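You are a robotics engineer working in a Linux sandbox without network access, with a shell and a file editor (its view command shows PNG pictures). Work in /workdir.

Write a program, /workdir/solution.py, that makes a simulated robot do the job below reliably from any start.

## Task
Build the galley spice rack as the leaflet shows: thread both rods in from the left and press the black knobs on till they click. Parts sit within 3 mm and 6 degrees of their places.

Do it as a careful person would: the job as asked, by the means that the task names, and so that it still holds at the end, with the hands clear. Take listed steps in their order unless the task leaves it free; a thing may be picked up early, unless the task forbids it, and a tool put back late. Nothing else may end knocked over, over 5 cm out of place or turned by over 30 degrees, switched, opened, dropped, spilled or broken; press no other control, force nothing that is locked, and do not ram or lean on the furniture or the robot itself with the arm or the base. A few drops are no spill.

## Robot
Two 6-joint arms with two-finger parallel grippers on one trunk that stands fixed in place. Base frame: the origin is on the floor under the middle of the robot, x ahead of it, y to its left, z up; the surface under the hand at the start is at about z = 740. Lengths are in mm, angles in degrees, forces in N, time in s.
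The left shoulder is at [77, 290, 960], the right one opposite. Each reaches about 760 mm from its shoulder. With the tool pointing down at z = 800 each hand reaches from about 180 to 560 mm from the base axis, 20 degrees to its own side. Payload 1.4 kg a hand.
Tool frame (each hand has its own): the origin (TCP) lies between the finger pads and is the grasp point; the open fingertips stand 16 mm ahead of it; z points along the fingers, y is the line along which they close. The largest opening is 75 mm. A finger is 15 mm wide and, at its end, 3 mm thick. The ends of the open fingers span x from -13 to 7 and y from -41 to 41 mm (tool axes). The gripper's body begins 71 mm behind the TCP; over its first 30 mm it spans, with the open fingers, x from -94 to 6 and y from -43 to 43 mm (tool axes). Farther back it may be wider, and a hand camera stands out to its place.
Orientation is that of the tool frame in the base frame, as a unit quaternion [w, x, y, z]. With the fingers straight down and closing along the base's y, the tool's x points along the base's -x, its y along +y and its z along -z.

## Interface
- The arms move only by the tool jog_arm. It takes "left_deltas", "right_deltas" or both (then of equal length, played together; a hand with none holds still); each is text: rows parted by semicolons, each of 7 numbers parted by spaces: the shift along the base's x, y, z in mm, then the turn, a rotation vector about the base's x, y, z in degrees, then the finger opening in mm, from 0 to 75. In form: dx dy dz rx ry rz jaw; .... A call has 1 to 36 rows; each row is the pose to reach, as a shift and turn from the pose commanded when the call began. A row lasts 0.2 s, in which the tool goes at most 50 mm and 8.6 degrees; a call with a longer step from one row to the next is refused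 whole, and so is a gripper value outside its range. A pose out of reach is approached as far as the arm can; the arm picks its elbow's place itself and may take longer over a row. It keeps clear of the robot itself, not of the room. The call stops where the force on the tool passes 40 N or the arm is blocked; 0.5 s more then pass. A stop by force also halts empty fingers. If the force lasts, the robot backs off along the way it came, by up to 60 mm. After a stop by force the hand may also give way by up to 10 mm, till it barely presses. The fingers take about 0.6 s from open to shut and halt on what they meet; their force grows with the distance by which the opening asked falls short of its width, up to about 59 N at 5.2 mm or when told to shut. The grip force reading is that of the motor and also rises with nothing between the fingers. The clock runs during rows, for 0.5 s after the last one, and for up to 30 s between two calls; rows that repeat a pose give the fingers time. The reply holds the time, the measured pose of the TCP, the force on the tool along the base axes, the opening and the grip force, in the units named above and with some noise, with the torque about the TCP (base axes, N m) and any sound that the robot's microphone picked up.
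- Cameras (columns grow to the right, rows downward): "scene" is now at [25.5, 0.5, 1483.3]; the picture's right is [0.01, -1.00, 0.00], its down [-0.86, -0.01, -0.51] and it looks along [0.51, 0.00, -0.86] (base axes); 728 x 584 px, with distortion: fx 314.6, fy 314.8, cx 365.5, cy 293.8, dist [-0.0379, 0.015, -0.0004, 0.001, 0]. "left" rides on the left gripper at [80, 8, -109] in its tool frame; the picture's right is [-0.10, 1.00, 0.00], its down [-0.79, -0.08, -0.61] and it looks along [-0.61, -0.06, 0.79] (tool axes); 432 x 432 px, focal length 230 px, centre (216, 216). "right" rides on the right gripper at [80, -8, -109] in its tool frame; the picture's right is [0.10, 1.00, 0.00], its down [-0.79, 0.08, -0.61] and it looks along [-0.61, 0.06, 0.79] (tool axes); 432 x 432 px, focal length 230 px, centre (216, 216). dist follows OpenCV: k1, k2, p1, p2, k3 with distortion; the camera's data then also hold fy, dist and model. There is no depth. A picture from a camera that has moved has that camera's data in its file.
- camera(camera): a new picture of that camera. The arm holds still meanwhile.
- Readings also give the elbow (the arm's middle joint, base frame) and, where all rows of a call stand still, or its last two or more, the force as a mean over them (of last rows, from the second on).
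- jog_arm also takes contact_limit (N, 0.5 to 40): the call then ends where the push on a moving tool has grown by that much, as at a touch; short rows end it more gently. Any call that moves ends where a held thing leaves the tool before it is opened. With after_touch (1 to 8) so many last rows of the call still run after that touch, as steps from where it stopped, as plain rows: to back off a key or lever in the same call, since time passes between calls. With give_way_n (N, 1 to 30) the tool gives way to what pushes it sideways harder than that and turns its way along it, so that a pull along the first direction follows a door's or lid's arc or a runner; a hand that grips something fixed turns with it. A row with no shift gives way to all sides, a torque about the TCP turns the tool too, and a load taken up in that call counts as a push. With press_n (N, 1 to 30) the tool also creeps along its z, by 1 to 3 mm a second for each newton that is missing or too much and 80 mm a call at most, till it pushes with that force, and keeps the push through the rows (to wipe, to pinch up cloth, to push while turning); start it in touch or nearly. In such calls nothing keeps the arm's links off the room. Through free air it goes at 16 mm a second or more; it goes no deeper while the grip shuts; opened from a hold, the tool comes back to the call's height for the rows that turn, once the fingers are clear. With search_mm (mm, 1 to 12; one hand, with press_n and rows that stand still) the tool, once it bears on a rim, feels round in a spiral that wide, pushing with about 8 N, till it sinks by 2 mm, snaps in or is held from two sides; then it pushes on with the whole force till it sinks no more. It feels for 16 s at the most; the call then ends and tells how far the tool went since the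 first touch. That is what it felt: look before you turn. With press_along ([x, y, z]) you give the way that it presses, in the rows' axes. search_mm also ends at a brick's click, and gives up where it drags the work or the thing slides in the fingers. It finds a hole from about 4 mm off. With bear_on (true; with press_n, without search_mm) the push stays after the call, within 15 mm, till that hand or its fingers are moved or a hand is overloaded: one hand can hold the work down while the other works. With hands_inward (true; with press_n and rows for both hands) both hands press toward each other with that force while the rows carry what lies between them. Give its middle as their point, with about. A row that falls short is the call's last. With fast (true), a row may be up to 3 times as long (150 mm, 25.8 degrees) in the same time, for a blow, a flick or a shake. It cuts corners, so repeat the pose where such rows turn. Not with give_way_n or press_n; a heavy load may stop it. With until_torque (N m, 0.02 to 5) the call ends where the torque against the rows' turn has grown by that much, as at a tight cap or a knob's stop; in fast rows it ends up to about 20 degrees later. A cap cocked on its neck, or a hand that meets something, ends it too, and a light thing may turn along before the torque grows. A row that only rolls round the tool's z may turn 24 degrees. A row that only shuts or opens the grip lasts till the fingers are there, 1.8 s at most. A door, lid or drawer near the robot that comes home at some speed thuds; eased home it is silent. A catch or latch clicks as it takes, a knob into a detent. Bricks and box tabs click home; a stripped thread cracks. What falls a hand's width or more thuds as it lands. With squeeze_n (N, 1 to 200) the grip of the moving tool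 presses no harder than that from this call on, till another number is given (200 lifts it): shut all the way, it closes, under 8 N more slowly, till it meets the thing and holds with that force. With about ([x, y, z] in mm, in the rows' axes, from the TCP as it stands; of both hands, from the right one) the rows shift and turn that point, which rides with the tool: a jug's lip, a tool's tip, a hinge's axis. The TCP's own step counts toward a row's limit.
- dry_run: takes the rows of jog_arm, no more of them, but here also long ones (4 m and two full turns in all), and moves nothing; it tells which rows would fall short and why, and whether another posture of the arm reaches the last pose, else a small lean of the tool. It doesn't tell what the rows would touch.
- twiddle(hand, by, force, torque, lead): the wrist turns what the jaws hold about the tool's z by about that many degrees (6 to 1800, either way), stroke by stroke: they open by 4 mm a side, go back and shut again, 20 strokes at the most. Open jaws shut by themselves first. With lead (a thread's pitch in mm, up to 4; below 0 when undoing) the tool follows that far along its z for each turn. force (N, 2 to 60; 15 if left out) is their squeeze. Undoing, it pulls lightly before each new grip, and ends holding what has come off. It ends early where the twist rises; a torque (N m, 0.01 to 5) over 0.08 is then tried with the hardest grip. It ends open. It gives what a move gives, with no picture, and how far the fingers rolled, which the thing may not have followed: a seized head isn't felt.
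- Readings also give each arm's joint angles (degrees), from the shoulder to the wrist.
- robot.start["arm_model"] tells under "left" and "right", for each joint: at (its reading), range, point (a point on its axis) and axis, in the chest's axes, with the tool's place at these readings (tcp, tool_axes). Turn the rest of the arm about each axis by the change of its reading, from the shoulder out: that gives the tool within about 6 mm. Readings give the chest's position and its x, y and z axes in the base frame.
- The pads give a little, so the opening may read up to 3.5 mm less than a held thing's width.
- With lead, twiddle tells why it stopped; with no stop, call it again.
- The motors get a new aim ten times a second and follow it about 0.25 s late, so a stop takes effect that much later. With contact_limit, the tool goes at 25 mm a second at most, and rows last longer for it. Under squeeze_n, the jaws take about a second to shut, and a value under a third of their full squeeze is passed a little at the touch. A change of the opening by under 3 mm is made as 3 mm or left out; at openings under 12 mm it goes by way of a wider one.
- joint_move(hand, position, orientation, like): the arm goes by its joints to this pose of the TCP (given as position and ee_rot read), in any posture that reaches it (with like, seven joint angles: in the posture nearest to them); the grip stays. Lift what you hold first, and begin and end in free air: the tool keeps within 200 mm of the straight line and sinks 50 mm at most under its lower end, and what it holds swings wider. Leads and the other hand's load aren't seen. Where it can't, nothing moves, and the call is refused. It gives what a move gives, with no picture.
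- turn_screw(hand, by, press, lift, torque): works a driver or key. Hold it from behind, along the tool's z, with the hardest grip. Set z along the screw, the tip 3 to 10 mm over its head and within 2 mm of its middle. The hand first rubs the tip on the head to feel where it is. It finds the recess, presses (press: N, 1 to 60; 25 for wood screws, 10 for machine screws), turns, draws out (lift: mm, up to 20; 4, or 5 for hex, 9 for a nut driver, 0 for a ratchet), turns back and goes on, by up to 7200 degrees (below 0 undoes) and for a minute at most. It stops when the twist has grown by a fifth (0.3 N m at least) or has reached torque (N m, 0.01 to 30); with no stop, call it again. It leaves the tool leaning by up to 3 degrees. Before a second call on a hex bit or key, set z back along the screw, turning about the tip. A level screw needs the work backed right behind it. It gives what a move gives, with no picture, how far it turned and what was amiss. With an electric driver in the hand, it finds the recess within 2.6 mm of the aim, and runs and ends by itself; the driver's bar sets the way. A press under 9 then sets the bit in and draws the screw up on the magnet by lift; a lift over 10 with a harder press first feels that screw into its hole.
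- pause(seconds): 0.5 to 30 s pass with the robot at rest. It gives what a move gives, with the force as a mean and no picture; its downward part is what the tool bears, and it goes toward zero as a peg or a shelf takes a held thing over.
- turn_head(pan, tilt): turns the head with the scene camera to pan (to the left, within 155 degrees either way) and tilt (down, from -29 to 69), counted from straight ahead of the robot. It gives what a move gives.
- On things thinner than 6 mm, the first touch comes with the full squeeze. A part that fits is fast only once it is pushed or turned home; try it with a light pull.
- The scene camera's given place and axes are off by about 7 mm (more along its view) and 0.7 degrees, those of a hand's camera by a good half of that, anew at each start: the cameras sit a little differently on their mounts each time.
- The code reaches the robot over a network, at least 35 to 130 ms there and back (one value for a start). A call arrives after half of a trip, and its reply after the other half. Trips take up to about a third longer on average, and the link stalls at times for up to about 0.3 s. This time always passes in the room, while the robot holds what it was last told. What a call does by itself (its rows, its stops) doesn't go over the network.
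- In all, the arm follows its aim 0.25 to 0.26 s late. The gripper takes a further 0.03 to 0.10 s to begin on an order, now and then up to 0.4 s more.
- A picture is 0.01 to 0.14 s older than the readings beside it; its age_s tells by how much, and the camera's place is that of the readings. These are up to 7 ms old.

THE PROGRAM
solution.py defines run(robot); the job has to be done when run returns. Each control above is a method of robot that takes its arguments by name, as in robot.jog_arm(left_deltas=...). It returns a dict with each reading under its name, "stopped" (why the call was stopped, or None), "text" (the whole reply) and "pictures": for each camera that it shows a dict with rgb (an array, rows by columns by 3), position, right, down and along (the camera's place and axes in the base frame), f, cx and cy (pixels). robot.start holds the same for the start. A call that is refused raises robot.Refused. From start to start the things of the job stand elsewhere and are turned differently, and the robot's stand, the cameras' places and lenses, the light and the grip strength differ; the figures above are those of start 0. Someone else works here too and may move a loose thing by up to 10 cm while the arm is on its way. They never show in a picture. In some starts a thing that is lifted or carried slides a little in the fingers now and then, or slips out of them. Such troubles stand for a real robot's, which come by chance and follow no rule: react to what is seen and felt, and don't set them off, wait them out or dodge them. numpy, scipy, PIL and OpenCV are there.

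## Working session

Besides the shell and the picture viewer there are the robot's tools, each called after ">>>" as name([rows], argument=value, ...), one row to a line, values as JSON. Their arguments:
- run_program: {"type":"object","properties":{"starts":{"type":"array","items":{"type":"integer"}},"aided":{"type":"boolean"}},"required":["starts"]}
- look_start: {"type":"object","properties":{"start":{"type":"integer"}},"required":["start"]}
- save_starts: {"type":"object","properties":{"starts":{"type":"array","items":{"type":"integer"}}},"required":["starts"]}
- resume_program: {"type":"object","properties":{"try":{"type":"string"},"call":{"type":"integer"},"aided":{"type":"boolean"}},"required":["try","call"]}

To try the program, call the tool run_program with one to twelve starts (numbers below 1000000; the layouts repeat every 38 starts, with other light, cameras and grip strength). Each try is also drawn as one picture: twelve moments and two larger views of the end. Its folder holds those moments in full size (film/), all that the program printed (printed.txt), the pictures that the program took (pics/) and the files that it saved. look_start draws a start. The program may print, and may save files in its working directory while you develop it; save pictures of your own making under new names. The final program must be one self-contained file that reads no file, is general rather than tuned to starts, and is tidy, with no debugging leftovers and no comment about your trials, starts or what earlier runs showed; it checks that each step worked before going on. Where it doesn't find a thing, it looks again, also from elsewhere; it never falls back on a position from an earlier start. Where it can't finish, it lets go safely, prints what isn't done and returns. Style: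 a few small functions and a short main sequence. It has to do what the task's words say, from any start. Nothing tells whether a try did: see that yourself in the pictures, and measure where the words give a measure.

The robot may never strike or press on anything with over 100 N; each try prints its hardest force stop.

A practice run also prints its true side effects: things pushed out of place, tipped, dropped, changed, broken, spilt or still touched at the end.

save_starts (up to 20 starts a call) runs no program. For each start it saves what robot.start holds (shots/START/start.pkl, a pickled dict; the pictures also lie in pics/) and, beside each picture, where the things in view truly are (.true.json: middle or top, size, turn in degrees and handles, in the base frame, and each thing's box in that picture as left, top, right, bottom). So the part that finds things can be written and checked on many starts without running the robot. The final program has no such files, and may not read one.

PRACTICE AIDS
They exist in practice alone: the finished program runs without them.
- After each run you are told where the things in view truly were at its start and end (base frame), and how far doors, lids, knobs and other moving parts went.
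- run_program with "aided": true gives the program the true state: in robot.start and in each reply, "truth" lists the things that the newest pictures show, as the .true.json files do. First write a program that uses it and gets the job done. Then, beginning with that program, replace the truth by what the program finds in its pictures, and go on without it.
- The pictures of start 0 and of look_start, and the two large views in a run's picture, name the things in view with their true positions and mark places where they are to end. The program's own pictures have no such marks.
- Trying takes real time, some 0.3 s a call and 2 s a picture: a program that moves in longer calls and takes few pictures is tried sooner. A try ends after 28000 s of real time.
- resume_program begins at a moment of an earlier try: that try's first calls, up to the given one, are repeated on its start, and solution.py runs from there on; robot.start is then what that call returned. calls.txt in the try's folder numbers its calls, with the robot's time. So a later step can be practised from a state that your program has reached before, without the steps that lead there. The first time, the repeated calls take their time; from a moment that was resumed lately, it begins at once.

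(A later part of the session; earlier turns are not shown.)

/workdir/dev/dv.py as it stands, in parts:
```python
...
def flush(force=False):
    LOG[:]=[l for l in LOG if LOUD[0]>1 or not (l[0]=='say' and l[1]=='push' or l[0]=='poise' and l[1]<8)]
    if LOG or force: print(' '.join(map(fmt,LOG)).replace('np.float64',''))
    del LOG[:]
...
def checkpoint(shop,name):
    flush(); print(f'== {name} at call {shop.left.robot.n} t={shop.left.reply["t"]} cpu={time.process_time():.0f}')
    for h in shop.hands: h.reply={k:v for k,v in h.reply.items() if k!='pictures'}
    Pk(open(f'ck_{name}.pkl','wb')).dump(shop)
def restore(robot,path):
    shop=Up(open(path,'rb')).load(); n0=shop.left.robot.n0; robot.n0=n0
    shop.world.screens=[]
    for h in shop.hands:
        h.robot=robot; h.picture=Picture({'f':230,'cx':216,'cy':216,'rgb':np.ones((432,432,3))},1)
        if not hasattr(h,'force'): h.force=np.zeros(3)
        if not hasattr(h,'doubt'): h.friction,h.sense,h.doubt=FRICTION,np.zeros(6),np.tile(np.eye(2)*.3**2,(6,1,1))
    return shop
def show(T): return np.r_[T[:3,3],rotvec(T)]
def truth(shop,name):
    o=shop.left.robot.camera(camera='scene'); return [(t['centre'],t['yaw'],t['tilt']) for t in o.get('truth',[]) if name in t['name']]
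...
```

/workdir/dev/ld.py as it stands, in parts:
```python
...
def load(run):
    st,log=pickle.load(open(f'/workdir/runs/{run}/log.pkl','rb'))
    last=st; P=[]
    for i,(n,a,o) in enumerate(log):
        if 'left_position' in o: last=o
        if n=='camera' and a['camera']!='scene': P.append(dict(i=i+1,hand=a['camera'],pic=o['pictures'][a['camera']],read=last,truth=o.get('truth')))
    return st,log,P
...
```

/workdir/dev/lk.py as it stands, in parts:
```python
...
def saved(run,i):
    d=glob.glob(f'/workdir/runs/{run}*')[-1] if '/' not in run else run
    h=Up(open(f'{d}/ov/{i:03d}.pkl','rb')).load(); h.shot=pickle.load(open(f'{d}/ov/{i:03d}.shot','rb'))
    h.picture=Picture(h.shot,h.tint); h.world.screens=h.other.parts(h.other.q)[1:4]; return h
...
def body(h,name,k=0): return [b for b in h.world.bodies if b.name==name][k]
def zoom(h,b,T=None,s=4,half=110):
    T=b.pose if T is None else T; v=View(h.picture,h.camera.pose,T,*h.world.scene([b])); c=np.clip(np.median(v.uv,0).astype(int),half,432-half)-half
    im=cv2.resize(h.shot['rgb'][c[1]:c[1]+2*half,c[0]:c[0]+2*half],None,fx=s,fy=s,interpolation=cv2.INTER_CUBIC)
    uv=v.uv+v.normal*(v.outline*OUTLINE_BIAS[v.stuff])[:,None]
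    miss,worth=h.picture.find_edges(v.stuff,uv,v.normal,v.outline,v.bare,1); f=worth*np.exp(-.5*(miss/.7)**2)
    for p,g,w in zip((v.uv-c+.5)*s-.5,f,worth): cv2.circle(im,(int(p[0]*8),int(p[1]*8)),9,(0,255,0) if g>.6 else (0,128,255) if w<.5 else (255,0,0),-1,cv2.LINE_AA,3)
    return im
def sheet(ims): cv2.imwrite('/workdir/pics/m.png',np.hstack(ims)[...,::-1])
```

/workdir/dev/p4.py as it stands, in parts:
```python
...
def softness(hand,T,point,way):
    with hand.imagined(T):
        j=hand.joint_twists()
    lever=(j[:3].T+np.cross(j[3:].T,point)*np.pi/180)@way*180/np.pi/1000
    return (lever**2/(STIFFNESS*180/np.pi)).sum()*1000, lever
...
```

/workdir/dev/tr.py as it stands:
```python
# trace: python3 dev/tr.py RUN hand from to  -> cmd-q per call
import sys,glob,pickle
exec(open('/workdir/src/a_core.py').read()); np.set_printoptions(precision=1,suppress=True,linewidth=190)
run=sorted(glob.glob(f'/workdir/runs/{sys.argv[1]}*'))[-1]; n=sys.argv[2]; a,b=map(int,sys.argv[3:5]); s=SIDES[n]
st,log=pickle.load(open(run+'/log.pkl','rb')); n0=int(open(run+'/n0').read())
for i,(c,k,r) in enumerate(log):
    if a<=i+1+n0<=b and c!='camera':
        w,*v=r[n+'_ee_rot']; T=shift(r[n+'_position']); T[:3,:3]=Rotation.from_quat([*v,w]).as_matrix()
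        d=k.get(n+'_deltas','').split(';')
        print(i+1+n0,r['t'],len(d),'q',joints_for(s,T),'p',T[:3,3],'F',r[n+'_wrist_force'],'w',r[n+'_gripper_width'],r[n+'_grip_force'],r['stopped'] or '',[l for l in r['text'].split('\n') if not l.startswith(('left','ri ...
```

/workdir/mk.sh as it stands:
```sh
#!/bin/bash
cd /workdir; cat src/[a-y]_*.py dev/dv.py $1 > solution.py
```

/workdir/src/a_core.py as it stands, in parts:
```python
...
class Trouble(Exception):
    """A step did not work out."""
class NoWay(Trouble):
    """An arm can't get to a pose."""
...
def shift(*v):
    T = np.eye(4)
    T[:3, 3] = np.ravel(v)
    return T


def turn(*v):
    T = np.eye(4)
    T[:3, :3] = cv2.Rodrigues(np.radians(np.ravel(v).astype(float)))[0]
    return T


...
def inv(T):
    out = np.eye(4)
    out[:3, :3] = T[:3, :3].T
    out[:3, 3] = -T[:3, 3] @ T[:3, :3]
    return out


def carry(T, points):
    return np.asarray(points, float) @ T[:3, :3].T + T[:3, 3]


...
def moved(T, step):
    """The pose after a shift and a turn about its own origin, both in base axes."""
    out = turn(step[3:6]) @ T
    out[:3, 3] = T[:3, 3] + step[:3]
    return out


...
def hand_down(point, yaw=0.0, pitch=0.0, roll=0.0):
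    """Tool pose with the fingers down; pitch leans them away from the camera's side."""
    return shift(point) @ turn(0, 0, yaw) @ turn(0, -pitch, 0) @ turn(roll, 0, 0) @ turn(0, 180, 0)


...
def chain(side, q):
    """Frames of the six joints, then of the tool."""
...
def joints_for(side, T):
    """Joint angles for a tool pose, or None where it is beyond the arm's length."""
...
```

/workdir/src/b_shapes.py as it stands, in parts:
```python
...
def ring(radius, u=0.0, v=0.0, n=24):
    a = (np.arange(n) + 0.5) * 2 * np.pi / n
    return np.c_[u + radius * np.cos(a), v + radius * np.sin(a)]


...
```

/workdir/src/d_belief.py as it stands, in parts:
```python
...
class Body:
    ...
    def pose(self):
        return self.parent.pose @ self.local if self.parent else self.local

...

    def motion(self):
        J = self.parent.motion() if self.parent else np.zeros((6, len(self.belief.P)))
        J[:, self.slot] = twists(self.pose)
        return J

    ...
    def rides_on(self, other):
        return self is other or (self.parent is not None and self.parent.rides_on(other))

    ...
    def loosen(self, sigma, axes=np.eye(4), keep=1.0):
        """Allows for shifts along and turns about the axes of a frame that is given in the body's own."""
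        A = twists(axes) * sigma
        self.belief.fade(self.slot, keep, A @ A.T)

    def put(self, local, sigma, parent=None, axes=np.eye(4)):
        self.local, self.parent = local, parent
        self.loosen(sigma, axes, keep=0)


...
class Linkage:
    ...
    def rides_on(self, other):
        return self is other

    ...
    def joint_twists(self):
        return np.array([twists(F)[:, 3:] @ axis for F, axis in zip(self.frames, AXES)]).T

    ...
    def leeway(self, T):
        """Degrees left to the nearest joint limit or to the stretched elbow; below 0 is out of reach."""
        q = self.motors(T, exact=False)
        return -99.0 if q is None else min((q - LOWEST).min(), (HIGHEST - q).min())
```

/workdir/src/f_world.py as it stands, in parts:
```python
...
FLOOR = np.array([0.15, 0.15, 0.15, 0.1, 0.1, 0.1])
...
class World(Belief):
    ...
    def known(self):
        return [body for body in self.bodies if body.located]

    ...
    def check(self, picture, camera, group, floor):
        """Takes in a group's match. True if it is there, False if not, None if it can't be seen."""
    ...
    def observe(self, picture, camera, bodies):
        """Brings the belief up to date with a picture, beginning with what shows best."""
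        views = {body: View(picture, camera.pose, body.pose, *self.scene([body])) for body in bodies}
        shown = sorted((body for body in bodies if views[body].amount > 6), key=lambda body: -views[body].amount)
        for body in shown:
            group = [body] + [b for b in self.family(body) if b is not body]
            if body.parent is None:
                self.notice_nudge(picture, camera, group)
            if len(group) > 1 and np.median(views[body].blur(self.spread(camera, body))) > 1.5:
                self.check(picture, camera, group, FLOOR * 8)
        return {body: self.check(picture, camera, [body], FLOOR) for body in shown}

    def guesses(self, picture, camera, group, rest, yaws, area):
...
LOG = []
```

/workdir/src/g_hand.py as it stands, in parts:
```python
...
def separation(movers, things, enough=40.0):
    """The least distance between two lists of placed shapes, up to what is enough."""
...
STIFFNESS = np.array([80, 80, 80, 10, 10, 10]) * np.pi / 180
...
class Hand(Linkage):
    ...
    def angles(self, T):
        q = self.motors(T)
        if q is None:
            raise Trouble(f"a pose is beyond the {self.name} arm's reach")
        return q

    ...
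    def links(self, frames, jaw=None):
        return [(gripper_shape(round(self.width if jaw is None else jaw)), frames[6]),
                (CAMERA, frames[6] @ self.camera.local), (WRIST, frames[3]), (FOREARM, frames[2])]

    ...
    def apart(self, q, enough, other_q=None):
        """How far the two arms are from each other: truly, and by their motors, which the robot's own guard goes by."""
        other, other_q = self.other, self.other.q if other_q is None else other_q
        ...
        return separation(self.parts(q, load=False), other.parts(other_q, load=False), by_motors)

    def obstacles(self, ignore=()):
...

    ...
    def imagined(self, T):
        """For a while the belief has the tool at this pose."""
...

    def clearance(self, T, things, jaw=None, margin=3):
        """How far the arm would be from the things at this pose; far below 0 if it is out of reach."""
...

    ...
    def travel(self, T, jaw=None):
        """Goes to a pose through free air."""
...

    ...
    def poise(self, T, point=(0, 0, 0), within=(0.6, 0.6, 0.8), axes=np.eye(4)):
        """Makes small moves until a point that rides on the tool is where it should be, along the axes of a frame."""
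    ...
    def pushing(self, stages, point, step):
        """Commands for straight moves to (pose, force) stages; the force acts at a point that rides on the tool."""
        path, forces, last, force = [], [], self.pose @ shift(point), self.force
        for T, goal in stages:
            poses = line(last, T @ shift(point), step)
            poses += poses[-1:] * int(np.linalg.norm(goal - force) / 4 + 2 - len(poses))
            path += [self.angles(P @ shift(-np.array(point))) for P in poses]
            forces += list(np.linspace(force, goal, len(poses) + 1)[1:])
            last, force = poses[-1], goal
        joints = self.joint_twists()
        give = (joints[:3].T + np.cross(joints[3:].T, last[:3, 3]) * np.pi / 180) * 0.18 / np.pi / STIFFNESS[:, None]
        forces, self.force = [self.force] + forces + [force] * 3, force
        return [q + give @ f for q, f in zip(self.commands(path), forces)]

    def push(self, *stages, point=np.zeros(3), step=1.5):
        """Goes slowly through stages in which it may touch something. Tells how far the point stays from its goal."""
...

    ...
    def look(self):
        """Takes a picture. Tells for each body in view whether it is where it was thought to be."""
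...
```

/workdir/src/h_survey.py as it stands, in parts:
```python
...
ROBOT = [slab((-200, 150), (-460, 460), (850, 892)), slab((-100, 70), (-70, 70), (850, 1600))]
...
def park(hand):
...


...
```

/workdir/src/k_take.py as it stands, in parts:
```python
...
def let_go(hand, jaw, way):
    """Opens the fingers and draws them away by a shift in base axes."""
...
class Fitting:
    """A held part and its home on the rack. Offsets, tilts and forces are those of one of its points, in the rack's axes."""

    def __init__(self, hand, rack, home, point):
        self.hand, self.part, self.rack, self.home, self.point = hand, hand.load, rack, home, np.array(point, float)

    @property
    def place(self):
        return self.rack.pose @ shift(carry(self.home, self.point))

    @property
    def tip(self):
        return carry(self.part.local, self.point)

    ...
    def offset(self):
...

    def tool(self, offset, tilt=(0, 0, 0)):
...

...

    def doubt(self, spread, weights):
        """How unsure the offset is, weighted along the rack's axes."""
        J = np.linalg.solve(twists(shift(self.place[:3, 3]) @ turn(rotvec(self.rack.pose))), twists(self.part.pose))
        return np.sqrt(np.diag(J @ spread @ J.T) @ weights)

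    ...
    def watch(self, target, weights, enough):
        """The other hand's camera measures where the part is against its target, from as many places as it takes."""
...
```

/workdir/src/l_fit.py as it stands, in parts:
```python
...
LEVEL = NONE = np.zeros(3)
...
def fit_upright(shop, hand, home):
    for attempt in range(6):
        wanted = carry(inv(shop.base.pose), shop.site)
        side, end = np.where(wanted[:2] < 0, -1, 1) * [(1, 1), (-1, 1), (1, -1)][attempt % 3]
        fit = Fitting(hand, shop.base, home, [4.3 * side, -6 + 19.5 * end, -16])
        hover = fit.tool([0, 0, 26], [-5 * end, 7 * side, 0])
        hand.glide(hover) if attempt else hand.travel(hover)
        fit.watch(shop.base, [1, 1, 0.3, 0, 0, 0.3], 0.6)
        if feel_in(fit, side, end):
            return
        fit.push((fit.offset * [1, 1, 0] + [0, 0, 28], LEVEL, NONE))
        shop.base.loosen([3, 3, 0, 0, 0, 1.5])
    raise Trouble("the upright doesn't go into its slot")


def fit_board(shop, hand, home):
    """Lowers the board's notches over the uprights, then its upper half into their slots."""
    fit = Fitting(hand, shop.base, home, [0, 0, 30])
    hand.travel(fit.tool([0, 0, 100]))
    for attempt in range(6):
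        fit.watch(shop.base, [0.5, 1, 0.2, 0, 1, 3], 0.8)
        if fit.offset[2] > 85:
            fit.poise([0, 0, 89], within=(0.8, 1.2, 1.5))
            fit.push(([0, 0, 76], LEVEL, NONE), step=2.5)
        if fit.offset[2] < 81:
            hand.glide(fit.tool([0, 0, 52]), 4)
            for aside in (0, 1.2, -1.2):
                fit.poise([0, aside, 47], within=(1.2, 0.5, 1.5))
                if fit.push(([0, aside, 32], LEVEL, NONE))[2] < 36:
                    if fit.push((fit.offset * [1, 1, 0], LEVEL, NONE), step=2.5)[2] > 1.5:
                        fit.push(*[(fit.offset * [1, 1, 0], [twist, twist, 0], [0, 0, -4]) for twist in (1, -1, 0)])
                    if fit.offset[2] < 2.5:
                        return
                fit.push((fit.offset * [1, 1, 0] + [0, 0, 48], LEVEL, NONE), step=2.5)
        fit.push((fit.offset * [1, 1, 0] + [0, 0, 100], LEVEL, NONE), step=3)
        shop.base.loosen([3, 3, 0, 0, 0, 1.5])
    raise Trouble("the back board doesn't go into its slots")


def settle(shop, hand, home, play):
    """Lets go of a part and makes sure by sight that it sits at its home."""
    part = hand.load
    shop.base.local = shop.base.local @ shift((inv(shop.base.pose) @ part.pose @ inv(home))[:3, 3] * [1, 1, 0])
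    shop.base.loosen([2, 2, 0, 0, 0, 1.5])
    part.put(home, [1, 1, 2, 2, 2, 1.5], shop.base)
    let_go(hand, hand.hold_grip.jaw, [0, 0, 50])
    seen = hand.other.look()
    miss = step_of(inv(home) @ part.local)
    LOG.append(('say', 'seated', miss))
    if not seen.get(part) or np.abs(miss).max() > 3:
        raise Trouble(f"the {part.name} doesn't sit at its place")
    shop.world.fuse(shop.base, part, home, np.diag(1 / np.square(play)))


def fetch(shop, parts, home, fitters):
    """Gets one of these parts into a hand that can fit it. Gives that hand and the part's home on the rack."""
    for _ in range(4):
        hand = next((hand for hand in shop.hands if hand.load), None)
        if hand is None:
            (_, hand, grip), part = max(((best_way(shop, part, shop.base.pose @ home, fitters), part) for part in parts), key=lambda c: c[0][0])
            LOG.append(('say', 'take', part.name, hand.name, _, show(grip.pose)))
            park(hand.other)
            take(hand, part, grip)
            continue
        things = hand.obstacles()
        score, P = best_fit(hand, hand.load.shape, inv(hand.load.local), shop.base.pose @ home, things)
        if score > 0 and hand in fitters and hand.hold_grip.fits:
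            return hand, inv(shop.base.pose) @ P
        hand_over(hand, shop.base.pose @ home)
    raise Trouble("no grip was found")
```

```bash
cd /workdir; python3 - <<'E'
s=open('src/k_take.py').read()
s=s.replace('''    """A held part and its home on the rack. Offsets, tilts and forces are those of one of its points, in the rack's axes."""

    def __init__(self, hand, rack, home, point):
        self.hand, self.part, self.rack, self.home, self.point = hand, hand.load, rack, home, np.array(point, float)
''','''    """A held part, or else the gripper itself, and its home on the rack.
    Offsets, tilts and forces are those of one of its points, in the rack's axes."""

    def __init__(self, hand, rack, home, point):
        self.hand, self.part = hand, hand.load or hand.gripper
        self.rack, self.home, self.point = rack, home, np.array(point, float)
''')
open('src/k_take.py','w').write(s)
s=open('src/l_fit.py').read()
s=s.replace('''def settle(''','''def softness(hand, T, way):
    """By how many mm the tool gives at a pose, for each newton along a way."""
    with hand.imagined(T):
        return way @ hand.joint_levers(T[:3, 3]).T @ (hand.joint_levers(T[:3, 3]) @ way / STIFFNESS) * 0.18 / np.pi


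def presser(hand, rack, point, start):
    """Brings the shut fingertips to where they can press along the rack, in the arm's stiffest posture for that."""
    things, way = hand.obstacles(), rack.pose[:3, 0] * hand.side
    homes = [hand_down(point, yaw + 90 - 90 * hand.side, pitch) @ turn(0, 0, spin) @ shift(0, 0, -16)
             for yaw in range(-30, 31, 10) for pitch in range(40, 91, 10) for spin in range(-180, 180, 30)]
    ends = [rack.pose @ shift(x, 0, 0) for x in (0, start - 15 * hand.side)]
    homes = [G for G in homes if min(hand.leeway(end @ G) for end in ends) > 5]
    for G in sorted(homes, key=lambda G: softness(hand, rack.pose @ G, way)):
        if hand.clearance(ends[1] @ G, things, 0) > 8:
            fit = Fitting(hand, rack, G, [0, 0, 16])
            LOG.append(('say', 'presser', softness(hand, rack.pose @ G, way), show(G)))
            hand.travel(ends[1] @ G, 0)
            hand.look()
            fit.poise([start - 5 * hand.side, 0, 0], within=(2, 1.2, 1.2))
            return fit
    raise NoWay(f"the {hand.name} hand can't press on the rack")


def thread(fit, goal):
    """Pushes a rod on to an offset, and circles its tip where it catches."""
    for radius in (1.5, 2.5, 3.5):
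        x = fit.push(([goal, 0, 0], LEVEL, NONE), step=2.5)[0]
        if x > goal - 4:
            return True
        fit.push(*[([x + 3, y, z], LEVEL, NONE) for y, z in ring(radius, n=8)], ([x + 3, 0, 0], LEVEL, NONE))
    return False


def fit_rod(shop, hand, home):
    """Threads a rod through two uprights, which is as far as the fingers on its shaft allow."""
    fit = Fitting(hand, shop.base, home, [113.5, 0, 0])
    hand.travel(fit.tool([-240, 0, 0]))
    for attempt in range(4):
        fit.watch(shop.base, [0.1, 1, 1, 0, 1.5, 1.5], 1.6)
        fit.poise([-227, 0, 0], within=(1.5, 0.7, 0.7))
        if all(thread(fit, x) for x in (-214, -200, -128, -114, -100, -60)):
            return
        fit.push(([-240, 0, 0], LEVEL, NONE), step=3)
        shop.base.loosen([4, 2, 0, 0, 0, 1.5])
    raise Trouble("the rod doesn't go through the uprights")


def push_home(shop, hand, rod, home):
    """Lets go of the threaded rod and pushes its head up to the first upright."""
    start = (inv(shop.base.pose) @ rod.pose)[0, 3] - home[0, 3]
    rod.put(shift(start, 0, 0) @ home, [3, 0.5, 0.5, 0, 0.3, 0.3], shop.base)
    let_go(hand, 30, [0, 0, 55])
    fit = presser(hand, shop.base, carry(home, [-113.5, 0, 0]), start)
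    for _ in range(4):
        fit.push(([1, 0, 0], LEVEL, NONE), step=2.5)
        rod.put(shift(fit.offset[0], 0, 0) @ home, [3, 0.5, 0.5, 0, 0.3, 0.3], shop.base)
        shop.base.loosen([5, 2, 0, 0, 0, 1.5])
        hand.look()
        LOG.append(('say', 'rod at', fit.offset, rod.local[:3, 3]))
        if fit.offset[0] > -1.5:
            fit.push(([-25, 0, 0], LEVEL, NONE), step=4)
            return
    raise Trouble("the rod doesn't go home")


def settle(''')
open('src/l_fit.py','w').write(s)
s=open('src/d_belief.py').read()
s=s.replace('''    def motion(self):
        J, joints =''','''    def joint_levers(self, point):
        """How far a point that rides on the tool moves with a degree of each joint (6 x 3)."""
        joints = self.joint_twists()
        return joints[:3].T + np.cross(joints[3:].T, point) * np.pi / 180

    def motion(self):
        J, joints =''')
open('src/d_belief.py','w').write(s)
s=open('src/g_hand.py').read()
s=s.replace('''        joints = self.joint_twists()
        give = (joints[:3].T + np.cross(joints[3:].T, last[:3, 3]) * np.pi / 180) * 0.18 / np.pi / STIFFNESS[:, None]
''','''        give = self.joint_levers(last[:3, 3]) * 0.18 / np.pi / STIFFNESS[:, None]
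''')
open('src/g_hand.py','w').write(s)
E
cat > dev/e9.py <<'E'
def main(robot):
    shop=restore(robot,'/workdir/runs/039_start0/ck_board.pkl'); L,R=shop.hands
    todo=list(shop.rods); LOUD.append('rod')
    for z in (46,78):
        hand,home=fetch(shop,todo,shift(4,-28,z),[L]); rod=hand.load; todo.remove(rod)
        fit_rod(shop,hand,home); push_home(shop,hand,rod,home)
        flush(); print(truth(shop,'guard'),truth(shop,'base'))
    checkpoint(shop,'rods')
E
./mk.sh dev/e9.py
```

```text
(no output)
```

>>> resume_program(try="039_start0", call=224, aided=true)

```text
start 0: the program ran to its end; ended at 633 s after 13 calls; force stops 0; side effects: sr rail1 is still touched; picture: runs/041_start0/film.png
truly, at the start (base frame, mm): spice rack base middle [385.0, 5.0, 749.0], turned 62.0 degrees; rack upright middle [469.0, 289.0, 797.0], turned -104.0 degrees; rack upright middle [457.0, 239.0, 797.0], turned -104.0 degrees; rack upright middle [444.0, 188.0, 797.0], turned -104.0 degrees; rack back board middle [598.0, 96.0, 788.0], turned -89.0 degrees; guard rail rod middle [559.0, -191.0, 761.0], turned -72.0 degrees; guard rail rod middle [605.0, -177.0, 761.0], turned -72.0 degrees; rail end knob middle [353.0, -186.0, 750.0], turned 58.0 degrees; rail end knob middle [393.0, -256.0, 750.0], turned 80.0 degrees; upright holder middle [450.0, 241.0, 751.0], turned -104.0 degrees; rail rest middle [581.0, -182.0, 751.0], turned -72.0 degrees; back board holder middle [598.0, 96.0, 752.0], turned -89.0 degrees; power outlet middle [515.0, 380.0, 760.0], turned -90.0 degrees; battery gauge middle [430.0, 440.0, 759.0], turned -90.0 degrees; charging outlet middle [515.0, 450.0, 760.0], turned -90.0 degrees; dimmer knob middle [590.0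, 380.0, 750.0], turned -90.0 degrees
truly, at the end (base frame, mm): spice rack base middle [277.0, 3.0, 749.0], turned -90.0 degrees; rack upright middle [279.0, 102.0, 792.0], turned -91.0 degrees; rack upright middle [278.0, 2.0, 792.0], turned -91.0 degrees; rack upright middle [277.0, -98.0, 793.0], turned -91.0 degrees; rack back board middle [305.0, 1.0, 801.0], turned -91.0 degrees; guard rail rod middle [249.0, 237.0, 783.0], turned 179.0 degrees; guard rail rod middle [605.0, -177.0, 761.0], turned 18.0 degrees; rail end knob middle [353.0, -186.0, 750.0], turned 58.0 degrees; rail end knob middle [393.0, -256.0, 750.0], turned 80.0 degrees; battery gauge middle [430.0, 440.0, 759.0], turned -90.0 degrees; upright holder middle [449.0, 241.0, 751.0], turned -105.0 degrees; power outlet middle [515.0, 380.0, 760.0], turned -90.0 degrees; charging outlet middle [515.0, 450.0, 760.0], turned -90.0 degrees; dimmer knob middle [590.0, 380.0, 750.0], turned -90.0 degrees; back board holder middle [607.0, 98.0, 752.0], turned -82.0 degrees; dimmer unit middle [590.0, 450.0, 762.0], turned -90.0 degrees
[take rod left 19.54 [-94.5   -2.17   3.75  10.45 145.55  39.  ]]
  look 227 l rod:0.48/54/0.3 rod:0.52/52/0.6
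  look 229 l [nudged 0 999 rod rest 0.42 0.58 [-2.49  2.33 -0.31 -0.02 -0.01 -0.09]] rod:0.48/59/1.4 rod:0.46/60/0.2
[doubt 26.97]
  look 237 r back boar:0.88/125/0.8 upright:0.79/127/0.2 rod:0.51/65/2.6 base:0.45/61/0.8 rod:0.55/20/1.1
Traceback (most recent call last):
  File "solution.py", line 1803, in run
    try: main(robot)
         ~~~~^^^^^^^
  File "solution.py", line 1815, in main
    fit_rod(shop,hand,home); push_home(shop,hand,rod,home)
    ~~~~~~~^^^^^^^^^^^^^^^^
  File "solution.py", line 1674, in fit_rod
    fit.watch(shop.base, [0.1, 1, 1, 0, 1.5, 1.5], 1.6)
    ~~~~~~~~~^^^^^^^^^^^^^^^^^^^^^^^^^^^^^^^^^^^^^^^^^^
  File "solution.py", line 1568, in watch
    raise Lost(target)
<run_path>.Lost: the base is not where it was
```

```bash
cd /workdir; cat > /tmp/z.py <<'E'
exec(open('/workdir/dev/lk.py').read())
ims=[]
for r,i in (('041',237),('040',246)):
    h=saved(r,i); h.world.observe(h.picture,h.camera,[b for b in h.world.known() if b.name!='gripper']); ims.append(zoom(h,body(h,'base'),s=3,half=120))
sheet(ims)
E
python3 /tmp/z.py
```

```text
(no output)
```

View /workdir/pics/m.png

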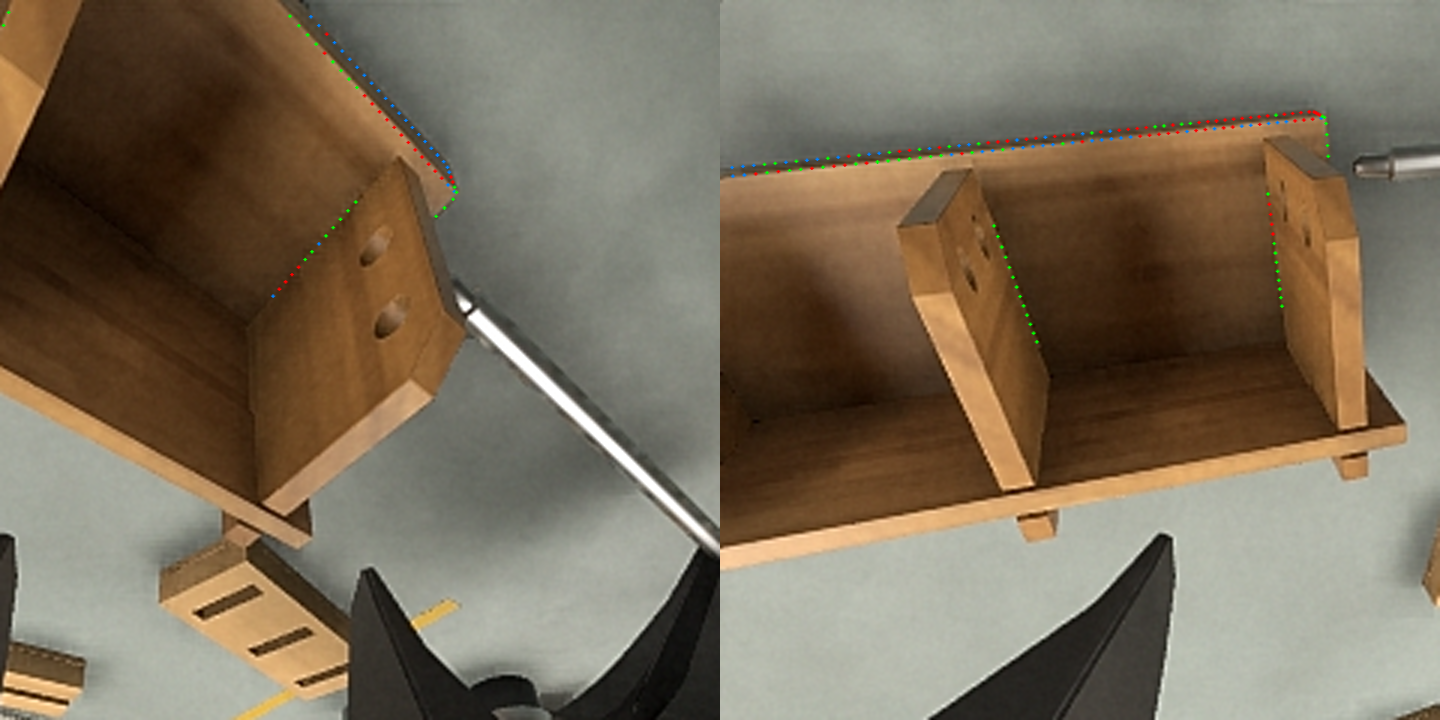

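```bash
cd /workdir; python3 - <<'E'
s=open('src/f_world.py').read()
s=s.replace('''        return {body: self.check(picture, camera, [body], FLOOR) for body in shown}
''','''        seen = {body: self.check(picture, camera, [body], FLOOR) for body in shown}
        for lead in bodies:
            votes = [(1 if seen[body] else -1) * views[body].amount for body in shown if body.rides_on(lead)]
            if votes:
                seen[lead] = seen.get(lead) or sum(votes) > 0
        return seen
''')
open('src/f_world.py','w').write(s)
E
./mk.sh dev/e9.py
```

```text
(no output)
```

>>> resume_program(try="039_start0", call=224, aided=true)

```text
start 0: the program ran to its end; ended at 908 s after 111 calls; force stops 0; side effects: sr rail1 is still touched; picture: runs/042_start0/film.png
truly, at the start (base frame, mm): spice rack base middle [385.0, 5.0, 749.0], turned 62.0 degrees; rack upright middle [469.0, 289.0, 797.0], turned -104.0 degrees; rack upright middle [457.0, 239.0, 797.0], turned -104.0 degrees; rack upright middle [444.0, 188.0, 797.0], turned -104.0 degrees; rack back board middle [598.0, 96.0, 788.0], turned -89.0 degrees; guard rail rod middle [559.0, -191.0, 761.0], turned -72.0 degrees; guard rail rod middle [605.0, -177.0, 761.0], turned -72.0 degrees; rail end knob middle [353.0, -186.0, 750.0], turned 58.0 degrees; rail end knob middle [393.0, -256.0, 750.0], turned 80.0 degrees; upright holder middle [450.0, 241.0, 751.0], turned -104.0 degrees; rail rest middle [581.0, -182.0, 751.0], turned -72.0 degrees; back board holder middle [598.0, 96.0, 752.0], turned -89.0 degrees; power outlet middle [515.0, 380.0, 760.0], turned -90.0 degrees; battery gauge middle [430.0, 440.0, 759.0], turned -90.0 degrees; charging outlet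 middle [515.0, 450.0, 760.0], turned -90.0 degrees; dimmer knob middle [590.0, 380.0, 750.0], turned -90.0 degrees
truly, at the end (base frame, mm): spice rack base middle [286.0, 24.0, 749.0], turned -96.0 degrees; rack upright middle [298.0, 123.0, 793.0], turned -96.0 degrees; rack upright middle [288.0, 24.0, 793.0], turned -96.0 degrees; rack upright middle [277.0, -76.0, 793.0], turned -96.0 degrees; rack back board middle [316.0, 20.0, 801.0], turned -96.0 degrees; guard rail rod middle [268.0, 94.0, 787.0], turned 174.0 degrees; guard rail rod middle [605.0, -177.0, 761.0], turned 14.0 degrees; rail end knob middle [353.0, -186.0, 750.0], turned 58.0 degrees; rail end knob middle [393.0, -256.0, 750.0], turned 80.0 degrees; upright holder middle [449.0, 241.0, 751.0], turned -105.0 degrees; battery gauge middle [430.0, 440.0, 759.0], turned -90.0 degrees; power outlet middle [515.0, 380.0, 760.0], turned -90.0 degrees; back board holder middle [607.0, 98.0, 752.0], turned -82.0 degrees; charging outlet middle [515.0, 450.0, 760.0], turned -90.0 degrees; rail rest middle [581.0, -182.0, 751.0], turned -73.0 degrees
] [-0.4  0.2  0.3]] [at [-63.9  -1.1  -1.3] [-0.4  0.5  0. ]] [at [-243.3   -2.3   -1.3] [ 0.5  1.2 -0.1]] [doubt 24.6]
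  look 310 r base*:0.80/294/2.0 base:0.68/96/0.3 upright:0.91/97/0.1 upright h:0.77/93/0.5 rod:0.69/75/1.9 rod:0.69/10/0.4
[doubt 1.99]
  look 312 r base:0.67/135/2.3 back boar:0.80/118/0.3 upright h:0.80/114/1.3 upright:0.93/95/0.3 rod:0.68/51/0.8 rod:0.71/17/0.6
[doubt 1.65]
  look 314 r back boar:0.91/100/1.1 upright:0.79/98/0.5 rod:0.92/54/0.4
   SOUND 329 left hand out of reach, approached as far as the arm can: row 15 (row 15: the arm would meet the other arm; short by 5.0 mm and 1.0 degrees)
   SOUND 330 left hand out of reach, approached as far as the arm can: row 1 (row 1: the arm would meet the other arm; short by 7.0 mm and 1.0 degrees)
   SOUND 331 left hand out of reach, approached as far as the arm can: row 3 (row 3: the arm would meet the other arm; short by 5.0 mm and 0.0 degrees)
   SOUND 332 left hand out of reach, approached as far as the arm can: row 1 (row 1: the arm would meet the other arm; short by 3.0 mm and 1.0 degrees)
   SOUND 333 left hand out of reach, approached as far as the arm can: row 1 (row 1: the arm would meet the other arm; short by 8.0 mm and 1.0 degrees)
   SOUND 334 left hand out of reach, approached as far as the arm can: row 4 (row 4: the arm would meet the other arm; short by 4.0 mm and 1.0 degrees)
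   SOUND 335 left hand out of reach, approached as far as the arm can: row 1 (row 1: the arm would meet the other arm; short by 7.0 mm and 1.0 degrees)
[doubt 1.32] [poise 8 [0.1 1.8 1. ]] [at [-213.2    0.    -1. ] [-0.1 -0.1 -0.1]] [at [-200.7   -0.2    0.1] [-0.1  0.1 -0.2]] [at [-127.6   -0.6    0.5] [-0.3 -0.1 -0.3]] [at [-114.5    0.3    0.2] [ 0.1 -0.3  0.1]] [at [-99.6   0.2  -0.6] [-0.   0.1  0.2]] [at [-71.2  -0.6  -0.4] [-0.5 -0.2  0.3]] [at [-71.   -0.4  -0.3] [-0.5 -0.3  0.3]] [at [-68.5   1.4  -0.4] [-0.5 -0.5  0.7]] [at [-68.4   1.4  -0.3] [-0.5 -0.5  0.7]] [at [-68.3   1.5  -0.3] [-0.5 -0.5  0.7]] [at [-67.8   2.9   0.8] [-0.4 -0.4  0.5]] [at [-67.8   2.9   0.8] [-0.4 -0.4  0.5]]
Traceback (most recent call last):
  File "solution.py", line 1808, in run
    try: main(robot)
         ~~~~^^^^^^^
  File "solution.py", line 1820, in main
    fit_rod(shop,hand,home); push_home(shop,hand,rod,home)
    ~~~~~~~^^^^^^^^^^^^^^^^
  File "solution.py", line 1685, in fit_rod
    raise Trouble("the rod doesn't go through the uprights")
<run_path>.Trouble: the rod doesn't go through the uprights
```

```bash
cd /workdir; python3 - <<'E'
s=open('src/k_take.py').read()
s=s.replace('''    def doubt(self, spread''','''    def make_room(self, offset):
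        """Parks the other hand if it would be in the way at this offset."""
        if self.hand.apart(self.hand.angles(self.tool(offset)), 56) < 55:
            park(self.hand.other)

    def doubt(self, spread''')
open('src/k_take.py','w').write(s)
s=open('src/l_fit.py').read()
s=s.replace('''        fit.poise([-227, 0, 0], within=(1.5, 0.7, 0.7))
''','''        park(hand.other)
        fit.poise([-227, 0, 0], within=(1.5, 0.7, 0.7))
''')
s=s.replace('''        fit.watch(shop.base, [0.5, 1, 0.2, 0, 1, 3], 0.8)
''','''        fit.watch(shop.base, [0.5, 1, 0.2, 0, 1, 3], 0.8)
        fit.make_room(NONE)
''')
s=s.replace('''        fit.watch(shop.base, [1, 1, 0.3, 0, 0, 0.3], 0.6)
''','''        fit.watch(shop.base, [1, 1, 0.3, 0, 0, 0.3], 0.6)
        fit.make_room(NONE)
''')
s=s.replace("[0.1, 1, 1, 0, 1.5, 1.5], 1.6)","[0.1, 1, 1, 0, 1, 1], 1.8)")
open('src/l_fit.py','w').write(s)
E
./mk.sh dev/e9.py
```

```text
(no output)
```

>>> resume_program(try="039_start0", call=224, aided=true)

```text
start 0: the program ran to its end; ended at 695 s after 34 calls; force stops 0; side effects: none; picture: runs/043_start0/film.png
truly, at the start (base frame, mm): spice rack base middle [385.0, 5.0, 749.0], turned 62.0 degrees; rack upright middle [469.0, 289.0, 797.0], turned -104.0 degrees; rack upright middle [457.0, 239.0, 797.0], turned -104.0 degrees; rack upright middle [444.0, 188.0, 797.0], turned -104.0 degrees; rack back board middle [598.0, 96.0, 788.0], turned -89.0 degrees; guard rail rod middle [559.0, -191.0, 761.0], turned -72.0 degrees; guard rail rod middle [605.0, -177.0, 761.0], turned -72.0 degrees; rail end knob middle [353.0, -186.0, 750.0], turned 58.0 degrees; rail end knob middle [393.0, -256.0, 750.0], turned 80.0 degrees; upright holder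 middle [450.0, 241.0, 751.0], turned -104.0 degrees; rail rest middle [581.0, -182.0, 751.0], turned -72.0 degrees; back board holder middle [598.0, 96.0, 752.0], turned -89.0 degrees; power outlet middle [515.0, 380.0, 760.0], turned -90.0 degrees; battery gauge middle [430.0, 440.0, 759.0], turned -90.0 degrees; charging outlet middle [515.0, 450.0, 760.0], turned -90.0 degrees; dimmer knob middle [590.0, 380.0, 750.0], turned -90.0 degrees
truly, at the end (base frame, mm): spice rack base middle [278.0, 0.0, 749.0], turned -91.0 degrees; rack upright middle [280.0, 100.0, 793.0], turned -91.0 degrees; rack upright middle [279.0, 0.0, 792.0], turned -91.0 degrees; rack upright middle [277.0, -100.0, 792.0], turned -91.0 degrees; rack back board middle [307.0, -1.0, 801.0], turned -91.0 degrees; guard rail rod middle [252.0, 63.0, 785.0], turned 179.0 degrees; guard rail rod middle [605.0, -177.0, 761.0], turned 17.0 degrees; rail end knob middle [353.0, -186.0, 750.0], turned 58.0 degrees; rail end knob middle [393.0, -256.0, 750.0], turned 80.0 degrees; upright holder middle [449.0, 241.0, 751.0], turned -105.0 degrees; power outlet middle [515.0, 380.0, 760.0], turned -90.0 degrees; charging outlet middle [515.0, 450.0, 760.0], turned -90.0 degrees; back board holder middle [607.0, 98.0, 752.0], turned -82.0 degrees; dimmer knob middle [590.0, 380.0, 750.0], turned -90.0 degrees; dimmer unit middle [590.0, 450.0, 762.0], turned -90.0 degrees
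[take rod left 19.54 [-94.5   -2.17   3.75  10.45 145.55  39.  ]]
  look 227 l rod:0.48/54/0.3 rod:0.53/53/0.6
  look 229 l [nudged 0 999 rod rest 0.45 0.57 [-2.11  1.78 -0.32 -0.04 -0.02 -0.18]] rod:0.50/60/1.5 rod:0.55/59/0.5
[doubt 26.82]
  look 237 r base:0.59/161/0.6 back boar:0.83/131/0.4 rod:0.61/104/1.1 rod:0.43/8/0.2
[doubt 4.16]
  look 239 r upright:0.83/104/1.4 rod:0.77/40/0.2
[doubt 1.97]
  look 241 r back boar:0.84/166/0.3 upright:0.80/117/0.5 rod:0.78/59/0.9 rod:0.57/21/1.0
   SOUND 258 left hand out of reach, approached as far as the arm can: row 15 (row 15: the arm would meet the robot's body; short by 11.0 mm and 8.0 degrees)
[doubt 1.76] [at [-215.1   -0.7   -0.3] [ 0.1 -0.1 -0.1]] [at [-200.8    0.5    0.6] [-0.1 -0.1 -0.2]] [at [-128.8    0.4   -0.2] [0.3 0.  0.2]] [at [-116.9    0.9   -1.1] [0.2 0.5 0.3]] [at [-103.4   -0.4   -1. ] [-0.   0.4  0.5]] [at [-63.6   2.5  -1.1] [0.3 0.2 0.6]] [presser 0.49 [-125.02  -30.74   48.78  -81.58   68.46  -57.44]]
Traceback (most recent call last):
  File "solution.py", line 1816, in run
    try: main(robot)
         ~~~~^^^^^^^
  File "solution.py", line 1828, in main
    fit_rod(shop,hand,home); push_home(shop,hand,rod,home)
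                             ~~~~~~~~~^^^^^^^^^^^^^^^^^^^^
  File "solution.py", line 1701, in push_home
    fit = presser(hand, shop.base, carry(home, [-113.5, 0, 0]), start)
  File "solution.py", line 1664, in presser
    hand.travel(ends[1] @ G, 0)
    ~~~~~~~~~~~^^^^^^^^^^^^^^^^
  File "solution.py", line 1062, in travel
    self.run(path[::-2][::-1], 0.6 if self.load else 0.9, 0.3)
    ~~~~~~~~^^^^^^^^^^^^^^^^^^^^^^^^^^^^^^^^^^^^^^^^^^^^^^^^^^
  File "solution.py", line 1053, in run
    raise Trouble(f"the {self.name} arm was stopped on its way")
<run_path>.Trouble: the left arm was stopped on its way
```

```bash
cd /workdir; python3 dev/tr.py 043 left 256 258 | cut -c1-420; cat > /tmp/z.py <<'E'
exec(open('/workdir/dev/lk.py').read())
st,log=pickle.load(open('/workdir/runs/043_start0/log.pkl','rb'))
c,k,r=log[-1]; r0=log[-2][2]
def rd(r,n='left'):
    w,*v=r[n+'_ee_rot']; T=shift(r[n+'_position']); T[:3,:3]=Rotation.from_quat([*v,w]).as_matrix(); return T
T0=rd(r0); h=saved('043',241).other
for i,row in enumerate(k['left_deltas'].split(';')):
    T=moved(T0,np.array(row.split(),float)[:6]); q=joints_for(1,T); fr=chain(1,q)
    print(i+1,q.round(),T[:3,3].round(),'J4',fr[3][:3,3].round(),'cam',(T@h.camera.local)[:3,3].round(),[round(separation([p],ROBOT,99)) for p in h.links(fr,0)])
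E
python3 /tmp/z.py
```

```text
256 686.6 18 q [-20.3  21.9  26.1  61.8 -34.6  64.5] p [254.2 162.4 849.8] F [-0.2, -1.1, -2.8] w 29.9 0.1  []
257 691.6 20 q [ -8.6  10.3  12.9  61.6 -22.6  56.8] p [366.2 223.7 935.8] F [0.7, -0.6, 2.5] w 0.0 45.4  []
258 695.2 20 q [ 12.5  45.4  35.7  45.5 -63.1  43.2] p [259.6 206.5 790.3] F [0.6, -0.8, 3.0] w 0.0 44.7  []
1 [ -7.  13.  14.  61. -25.  56.] [361. 224. 918.] J4 [ 382.  260. 1158.] cam [328. 344. 985.] [99, 99, 99, 99]
2 [ -5.  15.  16.  59. -28.  55.] [355. 224. 902.] J4 [ 388.  269. 1139.] cam [320. 346. 966.] [99, 99, 99, 99]
3 [ -4.  18.  18.  58. -31.  54.] [348. 224. 886.] J4 [ 394.  277. 1118.] cam [313. 347. 947.] [99, 99, 99, 99]
4 [ -2.  20.  19.  57. -34.  53.] [341. 224. 872.] J4 [ 398.  286. 1098.] cam [303. 348. 929.] [99, 99, 99, 99]
5 [ -1.  23.  21.  56. -37.  52.] [333. 223. 858.] J4 [ 400.  295. 1077.] cam [293. 348. 912.] [99, 99, 99, 99]
6 [  1.  25.  23.  55. -40.  51.] [324. 222. 847.] J4 [ 401.  305. 1058.] cam [281. 348. 898.] [99, 80, 99, 99]
7 [  2.  28.  24.  54. -43.  50.] [316. 221. 836.] J4 [ 400.  314. 1038.] cam [269. 347. 884.] [99, 72, 99, 99]
8 [  4.  30.  26.  53. -46.  49.] [307. 220. 827.] J4 [ 398.  323. 1019.] cam [257. 345. 872.] [99, 63, 99, 99]
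9 [  5.  33.  28.  52. -49.  48.] [298. 218. 819.] J4 [ 394.  332. 1000.] cam [244. 343. 860.] [99, 50, 99, 99]
10 [  7.  35.  29.  51. -52.  47.] [290. 216. 813.] J4 [389. 340. 982.] cam [231. 339. 851.] [99, 36, 99, 99]
11 [  9.  37.  31.  50. -55.  47.] [281. 214. 806.] J4 [383. 349. 964.] cam [217. 336. 843.] [99, 23, 99, 99]
12 [ 10.  40.  33.  49. -58.  46.] [273. 212. 802.] J4 [375. 356. 947.] cam [204. 331. 837.] [99, 10, 99, 99]
13 [ 12.  42.  34.  48. -61.  45.] [265. 210. 799.] J4 [366. 364. 930.] cam [191. 326. 832.] [99, -1, 99, 99]
14 [ 13.  45.  36.  47. -64.  44.] [258. 208. 797.] J4 [357. 370. 915.] cam [179. 321. 828.] [99, 0, 99, 99]
15 [ 15.  47.  37.  46. -67.  43.] [251. 205. 795.] J4 [346. 376. 900.] cam [166. 315. 826.] [93, -4, 90, 99]
16 [ 16.  50.  39.  46. -69.  43.] [246. 203. 795.] J4 [335. 381. 886.] cam [155. 309. 825.] [80, -7, 77, 99]
17 [ 18.  53.  41.  45. -72.  42.] [240. 201. 795.] J4 [322. 385. 872.] cam [144. 302. 825.] [63, -7, 62, 99]
18 [ 18.  53.  41.  45. -72.  42.] [240. 201. 795.] J4 [322. 385. 872.] cam [144. 302. 825.] [63, -7, 62, 99]
19 [ 18.  53.  41.  45. -72.  42.] [240. 201. 795.] J4 [322. 385. 872.] cam [144. 302. 825.] [63, -7, 62, 99]
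20 [ 18.  53.  41.  45. -72.  42.] [240. 201. 795.] J4 [322. 385. 872.] cam [144. 302. 825.] [63, -7, 62, 99]
```

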